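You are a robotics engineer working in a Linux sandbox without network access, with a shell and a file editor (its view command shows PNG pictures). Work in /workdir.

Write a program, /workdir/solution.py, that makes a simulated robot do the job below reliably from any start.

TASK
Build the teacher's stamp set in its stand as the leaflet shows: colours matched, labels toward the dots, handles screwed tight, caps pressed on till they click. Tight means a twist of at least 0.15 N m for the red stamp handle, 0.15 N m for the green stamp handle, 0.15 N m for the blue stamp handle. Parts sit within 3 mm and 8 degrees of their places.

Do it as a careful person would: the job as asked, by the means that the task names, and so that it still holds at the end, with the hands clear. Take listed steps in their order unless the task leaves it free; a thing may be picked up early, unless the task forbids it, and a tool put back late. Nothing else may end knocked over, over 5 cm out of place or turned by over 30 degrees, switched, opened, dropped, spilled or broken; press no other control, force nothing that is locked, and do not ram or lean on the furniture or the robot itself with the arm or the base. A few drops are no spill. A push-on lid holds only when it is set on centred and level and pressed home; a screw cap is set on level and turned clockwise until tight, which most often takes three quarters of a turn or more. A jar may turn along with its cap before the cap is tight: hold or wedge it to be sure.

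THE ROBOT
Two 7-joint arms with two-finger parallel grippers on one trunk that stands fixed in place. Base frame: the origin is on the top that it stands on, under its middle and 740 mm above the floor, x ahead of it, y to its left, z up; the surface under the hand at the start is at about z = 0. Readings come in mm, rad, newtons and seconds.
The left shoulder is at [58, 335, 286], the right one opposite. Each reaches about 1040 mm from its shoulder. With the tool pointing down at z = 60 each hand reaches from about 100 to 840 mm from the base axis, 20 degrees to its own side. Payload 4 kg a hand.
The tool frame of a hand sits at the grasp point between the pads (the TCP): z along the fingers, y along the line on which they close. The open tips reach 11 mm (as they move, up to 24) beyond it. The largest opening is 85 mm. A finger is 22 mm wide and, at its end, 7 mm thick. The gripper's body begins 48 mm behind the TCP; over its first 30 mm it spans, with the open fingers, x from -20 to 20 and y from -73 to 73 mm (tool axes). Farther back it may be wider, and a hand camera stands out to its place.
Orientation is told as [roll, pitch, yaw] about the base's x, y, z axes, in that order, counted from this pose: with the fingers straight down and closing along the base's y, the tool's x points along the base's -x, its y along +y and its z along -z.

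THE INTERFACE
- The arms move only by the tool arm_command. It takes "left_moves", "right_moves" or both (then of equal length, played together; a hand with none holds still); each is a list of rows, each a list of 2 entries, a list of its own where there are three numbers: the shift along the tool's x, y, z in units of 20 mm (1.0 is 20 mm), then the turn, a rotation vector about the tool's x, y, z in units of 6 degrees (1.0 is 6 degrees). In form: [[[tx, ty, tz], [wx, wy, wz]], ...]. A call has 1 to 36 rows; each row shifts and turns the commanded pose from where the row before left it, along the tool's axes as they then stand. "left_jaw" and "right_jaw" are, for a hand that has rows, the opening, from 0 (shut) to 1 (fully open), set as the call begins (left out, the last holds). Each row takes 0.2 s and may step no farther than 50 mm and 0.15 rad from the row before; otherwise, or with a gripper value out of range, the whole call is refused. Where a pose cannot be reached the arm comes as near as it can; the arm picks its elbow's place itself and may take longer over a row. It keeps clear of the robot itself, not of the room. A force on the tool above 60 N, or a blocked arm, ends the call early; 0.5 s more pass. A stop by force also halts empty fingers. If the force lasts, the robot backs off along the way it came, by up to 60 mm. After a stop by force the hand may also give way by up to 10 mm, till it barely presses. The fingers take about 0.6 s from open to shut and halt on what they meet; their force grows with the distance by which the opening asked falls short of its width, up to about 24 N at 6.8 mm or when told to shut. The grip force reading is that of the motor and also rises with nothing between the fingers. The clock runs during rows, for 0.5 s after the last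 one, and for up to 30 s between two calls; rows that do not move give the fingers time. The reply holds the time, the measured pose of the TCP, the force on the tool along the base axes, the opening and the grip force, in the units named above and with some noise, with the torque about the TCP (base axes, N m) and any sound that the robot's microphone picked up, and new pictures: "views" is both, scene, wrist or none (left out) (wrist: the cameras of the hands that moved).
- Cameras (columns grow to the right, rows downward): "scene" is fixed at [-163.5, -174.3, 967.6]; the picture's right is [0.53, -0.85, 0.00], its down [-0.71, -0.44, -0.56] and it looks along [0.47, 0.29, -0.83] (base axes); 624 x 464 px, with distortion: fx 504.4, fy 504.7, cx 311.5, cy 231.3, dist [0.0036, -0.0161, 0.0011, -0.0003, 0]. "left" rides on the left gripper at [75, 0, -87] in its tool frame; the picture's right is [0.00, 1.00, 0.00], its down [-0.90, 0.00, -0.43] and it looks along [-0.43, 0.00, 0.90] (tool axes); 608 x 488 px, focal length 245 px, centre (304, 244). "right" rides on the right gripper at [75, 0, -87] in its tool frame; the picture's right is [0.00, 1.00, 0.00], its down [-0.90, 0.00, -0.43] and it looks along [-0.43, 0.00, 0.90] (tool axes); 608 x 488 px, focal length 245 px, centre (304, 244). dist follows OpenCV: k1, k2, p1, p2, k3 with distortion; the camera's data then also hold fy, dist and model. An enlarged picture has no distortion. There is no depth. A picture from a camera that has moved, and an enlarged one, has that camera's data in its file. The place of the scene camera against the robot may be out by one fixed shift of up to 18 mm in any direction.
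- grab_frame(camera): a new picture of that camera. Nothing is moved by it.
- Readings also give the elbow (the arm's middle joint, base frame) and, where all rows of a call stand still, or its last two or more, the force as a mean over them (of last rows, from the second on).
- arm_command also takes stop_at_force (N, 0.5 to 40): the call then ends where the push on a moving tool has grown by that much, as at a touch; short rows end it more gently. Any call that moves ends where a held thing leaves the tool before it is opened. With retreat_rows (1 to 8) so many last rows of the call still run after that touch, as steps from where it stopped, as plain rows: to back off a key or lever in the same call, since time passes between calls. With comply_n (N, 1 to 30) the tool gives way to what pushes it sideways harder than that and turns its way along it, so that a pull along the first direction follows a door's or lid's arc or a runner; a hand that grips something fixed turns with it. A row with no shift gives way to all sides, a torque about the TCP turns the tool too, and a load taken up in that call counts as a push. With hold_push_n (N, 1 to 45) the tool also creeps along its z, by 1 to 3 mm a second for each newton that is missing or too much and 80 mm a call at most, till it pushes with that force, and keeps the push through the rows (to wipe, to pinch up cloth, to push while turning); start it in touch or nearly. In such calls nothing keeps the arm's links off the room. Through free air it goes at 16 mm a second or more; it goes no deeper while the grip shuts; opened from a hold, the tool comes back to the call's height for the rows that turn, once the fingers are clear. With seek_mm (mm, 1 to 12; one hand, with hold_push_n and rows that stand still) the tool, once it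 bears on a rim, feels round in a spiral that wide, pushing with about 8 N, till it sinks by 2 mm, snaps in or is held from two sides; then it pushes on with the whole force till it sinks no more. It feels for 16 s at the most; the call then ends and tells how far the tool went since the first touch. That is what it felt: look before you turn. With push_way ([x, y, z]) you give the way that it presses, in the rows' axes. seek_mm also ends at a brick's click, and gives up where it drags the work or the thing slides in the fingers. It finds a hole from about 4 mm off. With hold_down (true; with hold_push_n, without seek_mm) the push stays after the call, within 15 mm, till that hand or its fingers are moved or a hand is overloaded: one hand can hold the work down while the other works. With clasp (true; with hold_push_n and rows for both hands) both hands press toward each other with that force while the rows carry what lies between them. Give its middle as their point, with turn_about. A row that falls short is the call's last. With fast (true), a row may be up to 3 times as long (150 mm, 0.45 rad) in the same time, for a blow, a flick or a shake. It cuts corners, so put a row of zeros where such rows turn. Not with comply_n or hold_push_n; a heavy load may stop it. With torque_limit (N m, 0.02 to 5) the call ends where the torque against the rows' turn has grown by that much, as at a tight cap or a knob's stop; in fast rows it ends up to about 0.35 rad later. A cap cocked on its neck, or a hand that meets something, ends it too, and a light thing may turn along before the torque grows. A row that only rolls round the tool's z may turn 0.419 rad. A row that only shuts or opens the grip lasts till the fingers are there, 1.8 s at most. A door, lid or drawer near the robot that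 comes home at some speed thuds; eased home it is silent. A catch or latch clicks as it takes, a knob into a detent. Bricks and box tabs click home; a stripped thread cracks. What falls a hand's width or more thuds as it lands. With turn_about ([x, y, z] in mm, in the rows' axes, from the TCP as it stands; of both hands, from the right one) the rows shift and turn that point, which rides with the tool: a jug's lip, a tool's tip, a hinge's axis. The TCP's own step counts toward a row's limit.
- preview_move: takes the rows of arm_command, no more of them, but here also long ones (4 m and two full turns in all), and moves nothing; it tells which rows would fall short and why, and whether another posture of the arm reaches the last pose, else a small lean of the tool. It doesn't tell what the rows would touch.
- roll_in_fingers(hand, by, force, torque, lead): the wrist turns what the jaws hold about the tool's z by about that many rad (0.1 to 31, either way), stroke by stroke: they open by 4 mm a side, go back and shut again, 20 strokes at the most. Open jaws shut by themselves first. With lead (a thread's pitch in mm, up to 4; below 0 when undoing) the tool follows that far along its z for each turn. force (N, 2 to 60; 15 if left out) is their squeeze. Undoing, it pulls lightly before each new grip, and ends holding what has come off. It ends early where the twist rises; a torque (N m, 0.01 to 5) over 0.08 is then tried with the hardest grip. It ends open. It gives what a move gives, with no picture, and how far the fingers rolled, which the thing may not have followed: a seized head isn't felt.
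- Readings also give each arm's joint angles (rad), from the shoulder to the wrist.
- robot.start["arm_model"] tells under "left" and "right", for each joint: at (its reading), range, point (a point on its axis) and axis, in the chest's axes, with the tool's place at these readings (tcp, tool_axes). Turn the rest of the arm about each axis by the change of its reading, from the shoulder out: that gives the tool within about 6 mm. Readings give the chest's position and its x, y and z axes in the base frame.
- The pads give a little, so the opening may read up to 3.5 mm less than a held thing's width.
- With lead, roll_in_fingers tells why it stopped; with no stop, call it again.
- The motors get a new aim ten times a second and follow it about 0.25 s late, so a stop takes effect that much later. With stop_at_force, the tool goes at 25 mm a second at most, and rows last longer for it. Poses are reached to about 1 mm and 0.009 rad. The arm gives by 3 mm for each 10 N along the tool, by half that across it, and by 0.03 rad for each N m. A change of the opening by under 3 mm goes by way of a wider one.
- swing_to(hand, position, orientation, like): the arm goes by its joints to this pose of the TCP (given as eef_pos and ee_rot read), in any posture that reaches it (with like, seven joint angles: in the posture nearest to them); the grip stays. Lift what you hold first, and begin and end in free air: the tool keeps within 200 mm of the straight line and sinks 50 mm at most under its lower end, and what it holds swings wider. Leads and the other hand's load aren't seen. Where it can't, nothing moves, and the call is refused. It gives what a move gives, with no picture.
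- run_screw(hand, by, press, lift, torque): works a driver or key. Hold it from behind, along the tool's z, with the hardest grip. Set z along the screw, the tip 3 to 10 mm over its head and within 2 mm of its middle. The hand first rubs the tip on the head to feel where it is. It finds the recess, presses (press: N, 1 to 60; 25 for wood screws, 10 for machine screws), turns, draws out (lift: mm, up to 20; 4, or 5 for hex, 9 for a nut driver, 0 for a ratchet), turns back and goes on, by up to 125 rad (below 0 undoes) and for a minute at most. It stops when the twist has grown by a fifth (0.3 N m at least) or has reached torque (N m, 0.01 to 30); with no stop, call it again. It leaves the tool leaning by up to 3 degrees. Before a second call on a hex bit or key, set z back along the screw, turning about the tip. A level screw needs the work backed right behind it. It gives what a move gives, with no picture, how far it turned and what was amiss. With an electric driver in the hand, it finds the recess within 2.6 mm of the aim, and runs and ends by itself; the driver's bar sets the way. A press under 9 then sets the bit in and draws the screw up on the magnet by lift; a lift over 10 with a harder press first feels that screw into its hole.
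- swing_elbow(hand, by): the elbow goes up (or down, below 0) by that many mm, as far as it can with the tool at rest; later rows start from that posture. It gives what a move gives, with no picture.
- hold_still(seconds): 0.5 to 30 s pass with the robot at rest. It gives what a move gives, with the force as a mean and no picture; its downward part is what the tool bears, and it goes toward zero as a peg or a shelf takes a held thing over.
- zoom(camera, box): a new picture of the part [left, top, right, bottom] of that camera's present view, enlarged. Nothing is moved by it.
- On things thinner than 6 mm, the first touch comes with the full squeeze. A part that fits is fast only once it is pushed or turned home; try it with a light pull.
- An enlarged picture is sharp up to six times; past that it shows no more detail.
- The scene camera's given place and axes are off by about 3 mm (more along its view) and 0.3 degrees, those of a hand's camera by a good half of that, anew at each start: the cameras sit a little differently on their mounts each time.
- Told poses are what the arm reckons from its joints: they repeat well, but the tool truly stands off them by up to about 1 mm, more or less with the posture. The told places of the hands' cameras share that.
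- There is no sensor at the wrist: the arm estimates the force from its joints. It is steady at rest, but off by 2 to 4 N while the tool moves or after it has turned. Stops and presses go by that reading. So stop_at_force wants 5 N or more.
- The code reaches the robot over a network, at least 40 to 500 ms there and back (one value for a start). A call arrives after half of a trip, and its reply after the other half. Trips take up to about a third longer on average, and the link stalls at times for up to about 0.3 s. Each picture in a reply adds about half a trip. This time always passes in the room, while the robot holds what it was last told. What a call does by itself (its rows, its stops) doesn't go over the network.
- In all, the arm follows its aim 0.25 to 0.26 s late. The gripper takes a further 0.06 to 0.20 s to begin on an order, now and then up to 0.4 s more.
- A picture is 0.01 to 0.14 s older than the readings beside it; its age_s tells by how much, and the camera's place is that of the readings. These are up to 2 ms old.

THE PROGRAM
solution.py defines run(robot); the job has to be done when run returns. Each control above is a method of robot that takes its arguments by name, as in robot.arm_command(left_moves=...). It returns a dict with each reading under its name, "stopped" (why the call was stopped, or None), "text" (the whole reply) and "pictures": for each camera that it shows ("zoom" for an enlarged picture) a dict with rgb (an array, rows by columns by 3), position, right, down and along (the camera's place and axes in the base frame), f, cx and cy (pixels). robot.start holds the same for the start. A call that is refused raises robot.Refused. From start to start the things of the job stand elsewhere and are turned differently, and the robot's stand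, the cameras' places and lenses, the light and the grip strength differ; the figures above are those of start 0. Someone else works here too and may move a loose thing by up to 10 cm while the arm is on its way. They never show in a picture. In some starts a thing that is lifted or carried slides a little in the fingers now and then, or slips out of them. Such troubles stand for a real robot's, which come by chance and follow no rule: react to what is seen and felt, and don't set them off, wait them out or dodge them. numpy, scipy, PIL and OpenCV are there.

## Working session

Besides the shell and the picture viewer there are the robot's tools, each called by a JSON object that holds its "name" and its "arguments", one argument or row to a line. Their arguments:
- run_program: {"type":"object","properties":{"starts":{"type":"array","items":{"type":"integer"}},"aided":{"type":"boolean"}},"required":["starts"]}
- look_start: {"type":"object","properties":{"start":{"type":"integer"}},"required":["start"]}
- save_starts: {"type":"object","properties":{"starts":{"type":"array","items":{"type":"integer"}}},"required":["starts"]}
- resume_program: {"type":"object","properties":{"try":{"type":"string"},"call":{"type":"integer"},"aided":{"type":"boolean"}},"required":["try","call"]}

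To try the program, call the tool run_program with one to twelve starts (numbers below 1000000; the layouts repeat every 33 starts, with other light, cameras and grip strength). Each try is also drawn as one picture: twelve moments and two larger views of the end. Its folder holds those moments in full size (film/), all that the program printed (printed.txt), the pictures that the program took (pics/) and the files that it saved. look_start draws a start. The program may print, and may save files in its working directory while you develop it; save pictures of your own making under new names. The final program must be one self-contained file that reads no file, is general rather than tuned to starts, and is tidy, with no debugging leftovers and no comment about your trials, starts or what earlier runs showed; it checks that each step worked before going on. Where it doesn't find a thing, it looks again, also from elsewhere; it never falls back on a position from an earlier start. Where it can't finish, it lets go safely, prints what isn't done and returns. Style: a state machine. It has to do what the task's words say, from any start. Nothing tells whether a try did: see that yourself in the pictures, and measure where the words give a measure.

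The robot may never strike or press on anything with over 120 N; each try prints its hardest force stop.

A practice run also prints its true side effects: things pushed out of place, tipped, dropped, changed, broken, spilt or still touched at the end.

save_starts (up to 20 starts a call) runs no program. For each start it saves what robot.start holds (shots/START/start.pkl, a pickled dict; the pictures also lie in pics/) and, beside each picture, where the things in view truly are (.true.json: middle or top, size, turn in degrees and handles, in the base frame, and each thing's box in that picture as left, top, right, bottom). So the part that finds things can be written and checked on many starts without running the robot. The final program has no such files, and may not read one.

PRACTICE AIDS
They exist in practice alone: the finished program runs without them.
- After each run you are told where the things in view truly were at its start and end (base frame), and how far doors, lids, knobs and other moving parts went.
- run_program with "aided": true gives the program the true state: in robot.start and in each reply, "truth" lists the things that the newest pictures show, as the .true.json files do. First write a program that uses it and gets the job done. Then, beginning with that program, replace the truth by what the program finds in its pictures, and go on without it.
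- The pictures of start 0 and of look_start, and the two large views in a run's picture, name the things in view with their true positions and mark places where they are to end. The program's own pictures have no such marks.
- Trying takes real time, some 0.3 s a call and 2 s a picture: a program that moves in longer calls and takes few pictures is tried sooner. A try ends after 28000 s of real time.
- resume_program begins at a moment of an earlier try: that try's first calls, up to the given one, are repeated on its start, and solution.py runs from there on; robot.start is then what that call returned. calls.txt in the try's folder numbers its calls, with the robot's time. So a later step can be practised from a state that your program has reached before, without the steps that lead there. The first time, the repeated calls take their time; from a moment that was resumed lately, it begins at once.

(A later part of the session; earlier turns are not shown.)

```bash
cd /workdir && sed -n 560,1090p main.py
```

```text
        self.spots, self.lines, self.outs, self.per_mm = spots, lines, outs, per_mm
        self.found = self.pixels = None

    def contrast(self):
        light = ndimage.uniform_filter1d(self.colours.mean(axis=2), 5, axis=1)
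        return np.linalg.norm(np.gradient(self.colours, axis=1), axis=2) / np.sqrt(np.abs(light) + 0.1)

    def settle(self, strength, score, least):
        """Takes the peak of a strength nearest to the best score on each line as the edge."""
        score = (score * self.nearness)[:, 3:-3]
        exact, top = summit(strength, 3 + score.argmax(axis=1))
        self.found = self.free & (top > 0.0) & (score.max(axis=1) > least)
        self.pixels = self.lines[:, 0] + exact[:, None] * self.outs
        return self

    def misses(self, T):
        """By how many mm the edges lie outside the shape at a pose."""
        offsets = self.pixels - self.view.project(apply(T, self.spots))
        return (offsets * self.outs).sum(axis=1)[self.found] / self.per_mm


def fit_edges(seek, T, middle, spread, widths, axes=np.eye(3), camera=None):
    """Fits a pose, and a camera's error if one is given, to edges sought ever more narrowly.

    All edges may seem a little swollen or shrunk. Gives the pose and the share of the edges in view that it meets.
    """
    x, spread = np.zeros(7), list(spread) + [0.1]
    if camera:
        spread += [2.0] * 3 + [0.004] * 3
        x = np.concatenate([x, camera.fix[:3, 3], turn_vector(camera.fix[:3, :3])])

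    def residuals(x):
        if camera:
            camera.fix = nudged(np.eye(4), x[7:])
        now = nudged(T, x, middle, axes)
        return np.concatenate([each.misses(now) for each in crossings]) - x[6]

    for width in widths:
        crossings = seek(nudged(T, x, middle, axes), width)
        x = solve(residuals, spread, 0.2 * width, start=x)
        misses = residuals(x)
    met = (np.abs(misses) < 0.6 * widths[-1]) & np.concatenate([each.due[each.found] for each in crossings])
    sought = sum(max((each.free & each.due).sum(), min(0.3 * len(each.free), 60)) for each in crossings)
    return nudged(T, x, middle, axes), met.sum() / sought


# --------------------------------------------------------------------------------------------- finding the stand

STAND_HALF, STAND_TOP = np.array([80.0, 85.0]), 30.0
# The middle and the half sides of each pocket, in the stand's frame.
POCKETS = {"red": ((-42.0, 52.0), (22.5, 15.5)), "green": ((42.0, 52.0), (22.5, 15.5)),
           "blue": ((-42.0, -32.0), (22.5, 15.5)), "purple": ((42.0, -40.0), (24.5, 24.5))}
DOTS = {"red": (-42.0, 18.0), "green": (42.0, 18.0), "blue": (-42.0, -66.0)}
DOT_RADIUS = 8.0
DOT_TO_WOOD = {"red": (-0.6, 0.7, 0.3), "green": (0.85, -0.5, -0.2), "blue": (0.65, 0.0, -0.75)}
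WOOD_TO_TABLE = (-1.5, 0.7, 0.83)  # blind to shadows on the table


def stand_edges():
    """Spots on the stand's edges, as rows: x, y, the way out (2), the change of colour on that way (3), is it outer."""
    rows = []

    def rectangle(middle, half, change, outer):
        for axis, side in itertools.product((0, 1), (-1.0, 1.0)):
            out = side * np.eye(2)[axis]
            for along in np.linspace(-1, 1, int(half[1 - axis] / 2)) * (half[1 - axis] - 4.0):
                rows.append([*(middle + out * half[axis] + along * np.eye(2)[1 - axis]), *out, *change, outer])

    rectangle(np.zeros(2), STAND_HALF, WOOD_TO_TABLE, 1)
    for middle, half in POCKETS.values():
        rectangle(np.array(middle), half, (0.75, 0.55, 0.35), 0)
    for colour, middle in DOTS.items():
        for angle in np.linspace(0, 2 * np.pi, 20, endpoint=False):
            out = np.array([np.cos(angle), np.sin(angle)])
            rows.append([*(middle + DOT_RADIUS * out), *out, *DOT_TO_WOOD[colour], 0])
    return np.array(rows)


STAND_EDGES = stand_edges()


def cross_stand(view, stand, width, hidden):
    """Seeks the edges of the stand's top in a picture, but not those above outer sides that face the camera."""
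    eye = apply(inverse(stand), view.pose[:3, 3])
    edges = STAND_EDGES[STAND_EDGES[:, 7] * ((eye[:2] - STAND_EDGES[:, :2]) * STAND_EDGES[:, 2:4]).sum(axis=1) <= 0.0]
    spots = np.column_stack([edges[:, :2], np.full(len(edges), STAND_TOP)])
    sideways = np.column_stack([edges[:, 3], -edges[:, 2], np.zeros(len(edges))])
    along = view.project(apply(stand, spots + sideways)) - view.project(apply(stand, spots))
    crossings = Crossings(view, stand, spots, normals(along), width, hidden)
    shades = (crossings.colours * edges[:, None, 4:7]).sum(axis=2)
    rise = np.gradient(shades, axis=1) / np.maximum(crossings.colours.mean(axis=(1, 2)), 0.02)[:, None]
    return crossings.settle(rise, rise, 0.04)


def fit_stand(views, stand, covers, widths, give=0.01, camera=None):
    """Fits the stand, whose height may give; covers tells which solids hide it in a picture."""
    hidden = [view.fingers | view.drawn(covers(view, stand), 2) for view in views]
    return fit_edges(lambda T, width: [cross_stand(view, T, width, mask) for view, mask in zip(views, hidden)],
                     stand, np.zeros(3), [30.0, 30.0, give, 1e-5, 1e-5, 0.3], widths, camera=camera)


def guess_stands(views, middle, reach):
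    """Matches the stand's wood and dots against the pictures as seen from above. Gives its four likeliest turns."""
    cell, half = 3.0, 48
    steps = np.arange(-int(reach / cell) - half, int(reach / cell) + half + 1) * cell
    ground = np.stack(np.broadcast_arrays(middle[0] + steps, middle[1] + steps[:, None], STAND_TOP), axis=-1)
    layers, seen = np.zeros(ground.shape[:2] + (4,), np.float32), np.full(ground.shape[:2], 1e-3)
    for view in views:
        pixels = view.project(ground)
        free = ~view.lookup(view.fingers, pixels, True)
        dots = np.stack([view.lookup(view.masks[colour], pixels, False) for colour in DOTS], axis=-1)
        wood = np.where(dots.any(axis=-1), 0.0, 2.0 * view.lookup(view.masks["wood"], pixels, False) - 1.0)
        layers += free[..., None] * np.dstack([wood, dots])
        seen += free
    layers /= seen[..., None].astype(np.float32)
    offsets = np.stack(np.meshgrid(*[np.arange(-half, half + 1) * cell] * 2), axis=-1)
    matches = []
    for yaw in np.arange(72) * np.pi / 36:
        local = offsets @ yawed(yaw)[:2, :2]
        beyond = (np.abs(local) - STAND_HALF).max(axis=-1)
        pattern = [np.where(beyond < 0, 1.0, np.where(beyond < 20, -1.0, 0.0))]
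        for dot in DOTS.values():
            apart = np.linalg.norm(local - dot, axis=-1)
            pattern.append(np.where(apart < DOT_RADIUS, 20.0, np.where(apart < 14.0, -5.0, 0.0)))
        match = cv2.matchTemplate(layers, np.dstack(pattern).astype(np.float32), cv2.TM_CCORR)
        _, score, _, (column, row) = cv2.minMaxLoc(match)
        matches.append((score, pose([*ground[row + half, column + half, :2], 0.0], yawed(yaw))))
    best = int(np.argmax([score for score, _ in matches]))
    return [matches[(best + quarter * 18) % 72][1] for quarter in range(4)]


# --------------------------------------------------------------------------------------------- finding the parts

def rings(*profile):
    """Points of a round solid, from pairs of height and radius."""
    angles = np.linspace(0, 2 * np.pi, 32, endpoint=False)
    return np.array([(radius * np.cos(a), radius * np.sin(a), z) for z, radius in profile for a in angles])


def block(half_x, half_y, bottom, top, bevel=0.0):
    insets = bevel * (1.0 - np.eye(3)) if bevel else np.zeros((1, 3))
    return np.vstack([corners((-half_x, -half_y, bottom) + inset, (half_x, half_y, top) - inset) for inset in insets])


@dataclass(eq=False)
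class Kind:
    """A kind of part. Its frame lies in the middle of its foot, with z up and x along its longer side."""
    name: str
    solids: list    # convex pieces
    painted: list   # those that show its colour
    round: bool
    area: float     # of its colour, seen from above
    waist: float    # height at which it is gripped
    bite: float     # how far the finger tips reach below the waist
    seat: float     # height of its foot when it is in its place
    rest: float     # the same before it is screwed or pressed home
    entry: float    # the same where it first meets what it goes into or onto
    turns: int      # in how many turns it fits its place

    @cached_property
    def points(self):
        return np.vstack(self.solids)

    @cached_property
    def middle(self):
        return np.vstack(self.painted).mean(axis=0)

    @cached_property
    def girth(self):
        """The height of the middle of its widest stretch."""
        radii = np.linalg.norm(self.points[:, :2], axis=1)
        return self.points[radii > radii.max() - 0.1, 2].mean()

    def width(self, azimuth):
        return np.ptp(self.points @ yawed(azimuth)[:, 1])

    def held_at(self, azimuth, pitch, shy=0.0, aside=0.0):
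        """The tool's pose in the part's frame, for fingers that come from some side; they may stop short or aside."""
        waist = self.waist if abs(pitch) < 1.6 else 2.0 * self.girth - self.waist
        frame = pose(waist * UP, yawed(azimuth) @ turn([0.0, pitch, 0.0]) @ TOOL_DOWN)
        return frame @ pose([aside, 0.0, self.bite - shy - tip_reach(self.width(azimuth))])


HANDLE_SOLIDS = [rings((0, 10.9), (14, 7.9)), rings((14, 7.9), (22, 7.9)),
                 rings((22, 7.9), (30, 14.3), (44, 14.3), (46, 13.2)), rings((46, 8), (50.8, 8), (52, 7.2))]
RUBBER, STUD = block(21.3, 14.3, 0, 3), rings((17, 3), (41, 3))
DIE = Kind("die", [block(22, 15, 0, 17), STUD], [block(21.8, 14.8, 3, 17, 0.5)],
           round=False, area=1400, waist=13, bite=3, seat=22, rest=22, entry=30, turns=2)
MOUNT = Kind("mount", [block(26, 19, 0, 19)], [block(25.9, 18.9, 0, 19, 0.5)],
             round=False, area=2100, waist=12, bite=6, seat=34, rest=34, entry=63, turns=1)
HANDLE = Kind("handle", HANDLE_SOLIDS, HANDLE_SOLIDS,
              round=True, area=900, waist=37, bite=9, seat=53, rest=56, entry=63, turns=16)
CAP = Kind("cap", [rings((0, 13), (12, 13))], [rings((0, 12.8), (11.4, 12.8), (12, 12.2))],
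           round=True, area=280, waist=7, bite=4, seat=99, rest=100, entry=105, turns=16)
PAD = Kind("ink pad", [block(24, 24, 0, 22)], [rings((22, 16.9))],
           round=False, area=900, waist=15, bite=4, seat=22, rest=22, entry=30, turns=4)
PAD_BOX = block(23.7, 23.7, 0, 22, 1.1)
DISCS = {CAP: rings((12.35, 10.6)), PAD: PAD.painted[0]}
# What tells a part's top from its foot: a mark, the way along z that it faces, and the least contrast of its edges.
MARKS = {DIE: (STUD, 1, 0.04), MOUNT: (block(22.5, 15.5, 0, 0), -1, 0.04),
         CAP: (DISCS[CAP], 1, 0.27), PAD: (DISCS[PAD], 1, 0.04)}
WAYS = np.array([(np.cos(a), np.sin(a)) for a in np.linspace(0, 2 * np.pi, 32, endpoint=False)])


@dataclass(frozen=True)
class Part:
    colour: str
    kind: Kind

    def __str__(self):
        return self.kind.name if self.kind is PAD else f"{self.colour} {self.kind.name}"

    @property
    def painted(self):
        """The rubber of a die is red too."""
        return [RUBBER] + DIE.painted if self.kind is DIE and self.colour == "red" else self.kind.painted

    def faces(self, eye, sunk):
        """The outlines to trace from a point in the part's frame: solids, a colour, and the side that it is on."""
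        solids, colour = ([PAD_BOX], "dark") if self.kind is PAD else (self.painted, self.colour)
        bare = [np.maximum(solid, [-np.inf, -np.inf, sunk]) for solid in solids if solid[:, 2].max() > sunk]
        faces = [(bare, colour, 1)]
        if self.kind in DISCS and unit(eye - DISCS[self.kind].mean(axis=0))[2] > 0.3:
            faces.append(([DISCS[self.kind]], self.colour, 1 if self.kind is PAD else -1))
        return faces

    def overturned(self, T):
        """The other pose in which the part shows the same outline."""
        heights = (PAD_BOX if self.kind is PAD else np.vstack(self.painted))[:, 2]
        return T @ pose((heights.min() + heights.max()) * UP, turn([np.pi, 0.0, 0.0]))

    def place(self, stand):
        return stand @ pose([*POCKETS[self.colour][0], self.kind.seat])


class Outline:
    """How far a patch of a picture reaches in each way; ways in which it is cut off don't count."""

    def __init__(self, view, patch, cut):
        self.view = view
        contours = cv2.findContours(patch.astype(np.uint8), cv2.RETR_EXTERNAL, cv2.CHAIN_APPROX_SIMPLE)[0]
        border = np.vstack(contours)[:, 0] if contours else np.zeros((1, 2))
        tips = border[(border @ WAYS.T).argmax(axis=0)]
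        self.reach = (tips * WAYS).sum(axis=1) + 0.4
        self.free = ~view.lookup(cut, tips + 2.0 * WAYS, True) & bool(contours)
        self.middle = (border.min(axis=0) + border.max(axis=0)) / 2
        self.back = inverse(view.pose)

    def misses(self, points):
        """By how many mm the patch reaches beyond the points."""
        local = apply(self.back, points)
        beyond = self.reach - (self.view.pixels(local) @ WAYS.T).max(axis=0)
        return beyond[self.free] * local[:, 2].mean() / self.view.f


def patches(mask, least, join):
    """The connected patches of a mask that have at least so many pixels; gaps up to a width are bridged."""
    joined = ndimage.binary_fill_holes(cv2.dilate(mask.astype(np.uint8), np.ones((int(join) + 1,) * 2)))
    count, labels = cv2.connectedComponents(joined.astype(np.uint8))
    labels *= mask
    sizes = np.bincount(labels.ravel(), minlength=count)
    return [labels == label for label in range(1, count) if sizes[label] >= least]


def halves(patch, per_mm):
    """A patch cut in two at its deepest notch, as where two parts touch; one without a notch stays whole."""
    disc = cv2.getStructuringElement(cv2.MORPH_ELLIPSE, (int(8 * per_mm) | 1,) * 2)
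    closed = cv2.morphologyEx(patch.astype(np.uint8), cv2.MORPH_CLOSE, disc)
    border = max(cv2.findContours(closed, cv2.RETR_EXTERNAL, cv2.CHAIN_APPROX_NONE)[0], key=len)[:, 0]
    hull = cv2.convexHull(border)
    depths = np.array([cv2.pointPolygonTest(hull, spot, True) for spot in border.tolist()])
    if depths.max() < 4.0 * per_mm:
        return [patch]
    border, depths = (np.roll(values, -depths.argmax(), axis=0) for values in (border, depths))
    far = np.arange(len(border) // 5, 4 * len(border) // 5)
    end = far[(np.linalg.norm(border[far] - border[0], axis=1) - depths[far]).argmin()]
    side = cv2.fillPoly(np.zeros_like(closed), [border[:end + 1]], 1) > 0
    return [patch & side, patch & ~side]


def meeting_point(outlines):
    """The point nearest to the rays through the outlines' middles, and how far the farthest ray passes from it."""
    eyes = [outline.view.pose[:3, 3] for outline in outlines]
    rays = [unit(outline.view.rays(outline.middle)) for outline in outlines]
    across = [np.eye(3) - np.outer(ray, ray) for ray in rays]
    point = np.linalg.lstsq(sum(across), sum(A @ eye for A, eye in zip(across, eyes)), rcond=None)[0]
    return point, max(np.linalg.norm(A @ (point - eye)) for A, eye in zip(across, eyes))


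def matched_patches(views, colour, known, halved):
    """Patches of one colour that show the same low thing in all pictures, each as its point and its outlines.

    Some known solids are left out, and the patches may be halved first.
    """
    found = []
    for view in views:
        per_mm = view.f / view.pose[2, 3]
        cut = view.fingers | view.drawn(known, 2 * per_mm)
        found.append([Outline(view, piece, cut | (patch & ~piece))
                      for patch in patches(view.masks[colour] & ~cut, 25 * per_mm ** 2, 3 * per_mm)
                      for piece in (halves(patch, per_mm) if halved else [patch])])
    matches = []
    for first in found[0] if all(found) else []:
        def doubt(other):
            point, miss = meeting_point([first, other])
            return miss + 0.15 * max(0.0, abs(point[2] - 25.0) - 25.0)
        outlines = [first] + [min(others, key=doubt) for others in found[1:]]
        point, miss = meeting_point(outlines)
        if miss < 8.0 and -20.0 < point[2] < 125.0:
            matches.append((point, outlines))
    return matches


def fit_outlines(pairs, T, middle, spread, scale):
    """Moves a pose till points match outlines. Gives the pose and the misfit."""
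    def residuals(x):
        now = nudged(T, x, middle)
        return np.concatenate([outline.misses(apply(now, points)) for outline, points in pairs])

    x = solve(residuals, spread, scale)
    misses = residuals(x)
    return nudged(T, x, middle), np.mean(np.minimum(misses ** 2, 9.0)) ** 0.5 if len(misses) >= 12 else np.inf


def silhouette(view, T, solids):
    """Spots along the outline that convex solids make together in a picture, and the way out at each."""
    flats = [view.project(apply(T, solid)).astype(np.float32) for solid in solids]
    hulls = [cv2.convexHull(flat, returnPoints=False).ravel() for flat in flats]
    spots, outs = [], []
    for solid, flat, hull in zip(solids, flats, hulls):
        loop = np.append(hull, hull[0])
        walked = np.append(0.0, np.linalg.norm(np.diff(solid[loop], axis=0), axis=1).cumsum())
        side, share = np.divmod(np.interp(np.arange(0.5, walked[-1], 1.2), walked, np.arange(len(loop))), 1.0)
        start, end = loop[side.astype(int)], loop[side.astype(int) + 1]
        points, out = solid[start] + share[:, None] * (solid[end] - solid[start]), normals(flat[end] - flat[start])
        outside = [all(other is flat or cv2.pointPolygonTest(other[rim], tuple(pixel), False) < 0
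                       for other, rim in zip(flats, hulls)) for pixel in view.project(apply(T, points)) + 0.5 * out]
        spots.append(points[outside])
        outs.append(out[outside])
    return np.vstack(spots), np.vstack(outs)


def cross_part(view, T, width, hidden, solids, colour, side):
    """Seeks the outline of some solids, with a colour on the inner side (1) or on the outer side (-1)."""
    spots, outs = silhouette(view, T, solids)
    crossings = Crossings(view, T, spots, side * outs, width, hidden)
    change, painted = crossings.contrast(), view.lookup(view.masks[colour], crossings.lines, False)
    inside, outside = np.roll(painted, 3, axis=1), np.roll(painted, -3, axis=1)
    return crossings.settle(change, change * (0.1 + inside) * (1.3 - outside), 0.02)


def trace(views, part, T, spread, widths, held=False, sunk=0.0):
    """Fits a part closely to its edges, free by a spread in the base's axes or, if it is held, in the tool's."""
    def seek(now, width):
        return [cross_part(view, now, width, view.fingers & (part.kind is HANDLE or not held), *face) for view in views
                for face in part.faces(apply(inverse(now), view.pose[:3, 3]), sunk)]

    return fit_edges(seek, T, part.kind.middle, spread, widths, views[0].tool[:3, :3] if held else np.eye(3))


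def mark_shown(view, part, T):
    """How well a picture bears out a part's mark at a pose: from -1 to 1, and 0 where the mark would be hidden."""
    mark, side, least = MARKS[part.kind]
    facing = side * unit(apply(inverse(T), view.pose[:3, 3]) - mark[0, 2] * UP)[2]
    if mark is not STUD and facing < 0.35:
        return 0.0
    hidden = view.fingers | view.drawn([apply(T, part.kind.solids[0])] if facing < 0.0 else [], 2)
    crossings = Crossings(view, T, *silhouette(view, T, [mark]), 0.5, hidden)
    return np.mean(crossings.free * np.sign(crossings.contrast().max(axis=1) - least))


def righted(views, part, T, up):
    """A pose or the overturned one: that which the part's mark bears out, else that nearer to an expected way up."""
    def merit(P):
        return np.mean([mark_shown(view, part, P) for view in views]) + 0.08 * P[:3, 2] @ up

    return max((T, part.overturned(T)), key=merit) if part.kind in MARKS else T


def resting_turns(kind):
    """Orientations from which a fit reaches every way in which a part can lie, or the overturned way."""
    def fan(pitch, roll, count, span):
        return [yawed(span * k / count) @ turn([roll, pitch, 0.0]) for k in range(count)]

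    if kind is PAD:
        return fan(0, 0, 3, np.pi / 2) + fan(np.pi / 2, 0, 4, 2 * np.pi)
    if kind is HANDLE:
        return fan(0, 0, 1, 0) + fan(1.4, 0, 6, 2 * np.pi) + fan(np.pi, 0, 1, 0)
    if kind is CAP:
        return fan(0, 0, 1, 0) + fan(0.6, 0, 4, 2 * np.pi) + fan(np.pi / 2, 0, 3, np.pi)
    leaning = fan(0.9, 0, 6, 2 * np.pi) if kind is DIE else []
    return fan(0, 0, 4, np.pi) + fan(np.pi / 2, 0, 2, np.pi) + fan(0, np.pi / 2, 3, np.pi) + leaning


def dark_body(view, label):
    """The outline of the ink pad's black box around the middle of its label."""
    near = view.drawn([label + rings((-22, 38), (0, 38))])
    return Outline(view, view.masks["dark"] & near, ~near | view.fingers)


def identify(point, outlines, sign, up):
    """The part and pose that explain the outlines of a mask best, and the share of its edges that the pictures show."""
    rough = []
    for part in [Part(sign, kind) for kind in (DIE, MOUNT, HANDLE, CAP)] if sign in DOTS else [Part("purple", PAD)]:
        kind, shape = part.kind, PAD_BOX if sign == "dark" else np.vstack(part.painted)
        pairs, middle = [(outline, shape) for outline in outlines], shape.mean(axis=0)
        if sign == "purple":
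            pairs += [(dark_body(outline.view, point), kind.points) for outline in outlines]
        fits = []
        for rotation in resting_turns(kind):
            T, _ = fit_outlines(pairs, pose(point, rotation) @ pose(-middle), middle, [8] * 3 + [0.2] * 3, 2.0)
            T, misfit = fit_outlines(pairs, T, middle, [5] * 3 + [0.2] * 3, 0.4)
            fits.append((misfit + 0.1 * max(0.0, -3.0 - apply(T, shape)[:, 2].min()), part, T))
        rough += sorted(fits, key=lambda fit: fit[0])[:2]
    views, results = [outline.view for outline in outlines], []
    for misfit, part, start in sorted(rough, key=lambda fit: fit[0])[:5]:
        T, share = trace(views, part, start, [4.0] * 3 + [0.2] * 3, (4.0, 2.5, 1.5, 1.0))
        if (other := righted(views, part, T, up)) is not T:
            T, share = trace(views, part, other, [4.0] * 3 + [0.2] * 3, (2.5, 1.5, 1.0))
        results.append((share - 0.1 * misfit, part, T, share))
        if share > 0.8:
            break
    return max(results, key=lambda result: result[0])[1:]


def settled(views, part, T, share):
    """A fitted pose, made level if the pictures bear that out."""
    if tilt_of(T) > 0.2:
        return T
    level = nudged(T, np.append(np.zeros(3), swing(T[:3, 2], UP)), part.kind.middle)
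    level, level_share = trace(views, part, level, [3.0, 3.0, 3.0, 1e-5, 1e-5, 0.1], (2.5, 1.5, 1.0))
    return level if level_share > share - 0.18 else T


def retrace(view, part, T):
    """Fits a part again where it was seen to lie."""
    rock = 0.05 if tilt_of(T) > 0.01 else 1e-5
    return trace([view], part, T, [3.0, 3.0, 1.0, rock, rock, 0.05], (6.0, 3.0, 1.5, 0.8))


def trace_held(view, part, T):
    """Fits a part between the fingers, where it can slide, swing and cock. Gives its pose and a share of edges."""
    flat, cocked = [4.0, 1.0, 4.0, 0.003, 0.06, 0.003], [4.0, 3.0, 4.0, 0.06, 0.06, 0.02]
    results = [trace([view], part, T, flat, (3.0, 1.5, 0.8, 0.6), held=True)]

    def merit(result):
        return result[1] - 0.4 * gap(result[0], T)[1]

    starts = [(0.86, flat, [x, 0.0, z, 0.0, pitch, 0.0])
              for pitch, z, x in itertools.product((0.0, -0.3, 0.3), (0.0, 7.0), (0.0, -7.0, 7.0))]
    for enough, spread, step in starts + [(0.6, cocked, [0.0, 0.0, 0.0, roll, 0.0, 0.0]) for roll in (-0.15, 0.15)]:
        if max(map(merit, results)) < enough:
            start = nudged(T, np.array(step), part.kind.waist * UP, view.tool[:3, :3])
            results.append(trace([view], part, start, spread, (6.0, 3.0, 1.5, 0.8, 0.6), held=True))
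    return max(results, key=merit)


def label_side(view, part, T):
    """Which long side of a mount bears the printed label: -1 or 1 along its y, or 0 if the picture doesn't tell."""
    eye = apply(inverse(T), view.pose[:3, 3])
    side = np.sign(eye[1])
    pixels = view.project(apply(T, lattice((-18.0, 19.0 * side, 5.5), (18.0, 19.0 * side, 13.5), 0.5)))
    if unit(eye - [0.0, 19.0 * side, 9.5])[1] * side < 0.2 or view.lookup(view.fingers, pixels, True).any():
        return 0
    painted = view.lookup(view.masks["faint " + part.colour], pixels, False).mean()
    dark, light = np.percentile(view.lookup(view.colours.mean(axis=2), pixels, 0.0), [4, 80])
    if painted < 0.5 and dark < 0.7 * light:
        return side
    return -side if painted > 0.85 and dark > 0.7 * light else 0


# ---------------------------------------------------------------------------------------- what is on the table

HIGHEST = 290.0
TALL = 65.0
MAP_CELL = 8.0
MAP = np.stack(np.broadcast_arrays(np.arange(-200.0, 1150.0, MAP_CELL)[:, None],
                                   np.arange(-900.0, 950.0, MAP_CELL), 0.0), axis=-1)


def balls(points, radius):
    """Obstacles are rows of x, y, z and a radius."""
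    return np.column_stack([points, np.full(len(points), radius)])


def rod(start, end, radius):
    count = 2 + int(np.linalg.norm(np.subtract(end, start)) / (0.5 * radius))
    return balls(np.linspace(start, end, count), radius)


def thinned(points, cell, least):
    """The mean of the points in each cube that holds at least so many."""
    _, index, counts = np.unique(np.floor(points / cell), axis=0, return_inverse=True, return_counts=True)
    sums = np.column_stack([np.bincount(index.ravel(), points[:, axis], len(counts)) for axis in range(3)])
    return (sums / counts[:, None])[counts >= least]


MAST = np.vstack([rod((0, 0, 0), (0, 0, 50), 50.0), rod((0, 0, 100), (-130, 0, 600), 30.0),
                  balls(lattice((-110, -18, 100), (58, 18, 100), 12.0), 12.0)])


class Leaflet:
    """The steep sheet among the tall points, filled up to a whole tent."""

    LENGTH = 426.0

    def __init__(self, edges, table):
        self.frame, self.balls = None, np.zeros((0, 4))
        points = edges[edges[:, 2] > 40.0]
        if len(points) < 200:
            return
        chance, on = np.random.default_rng(0), np.zeros(len(points), bool)
        for a, b, c in chance.choice(points, (400, 3)):
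            normal = unit(np.cross(b - a, c - a))
            near = np.abs((points - a) @ normal) < 4.0
            if 0.15 < abs(normal[2]) < 0.7 and near.sum() > on.sum():
                on = near
        if on.sum() < 150:
            return
        middle = points[on].mean(axis=0)
        normal = np.linalg.svd(points[on] - middle, full_matrices=False)[2][2]
        normal *= np.sign(normal[2])
        back = -unit(normal * [1, 1, 0])
        self.slope = normal[2] / np.hypot(*normal[:2])
        foot = middle - middle[2] * (UP + self.slope * back)
        self.frame = pose(foot, np.column_stack([np.cross(back, UP), back, UP]))
        self.ends = self.extent(edges[(np.abs((edges - middle) @ normal) < 5.0) & (edges[:, 2] > 15.0)], table)
        sheet = lattice((self.ends[0], 0, 0), (self.ends[1], 0, 270), 12.0)
        sheet[:, 1] = self.slope * sheet[:, 2]
        rear = lattice((self.ends[0], 270 * self.slope, 0), (self.ends[1], 200, 270), 25.0)
        self.balls = balls(apply(self.frame, np.vstack([sheet, rear])), 3.0)
```

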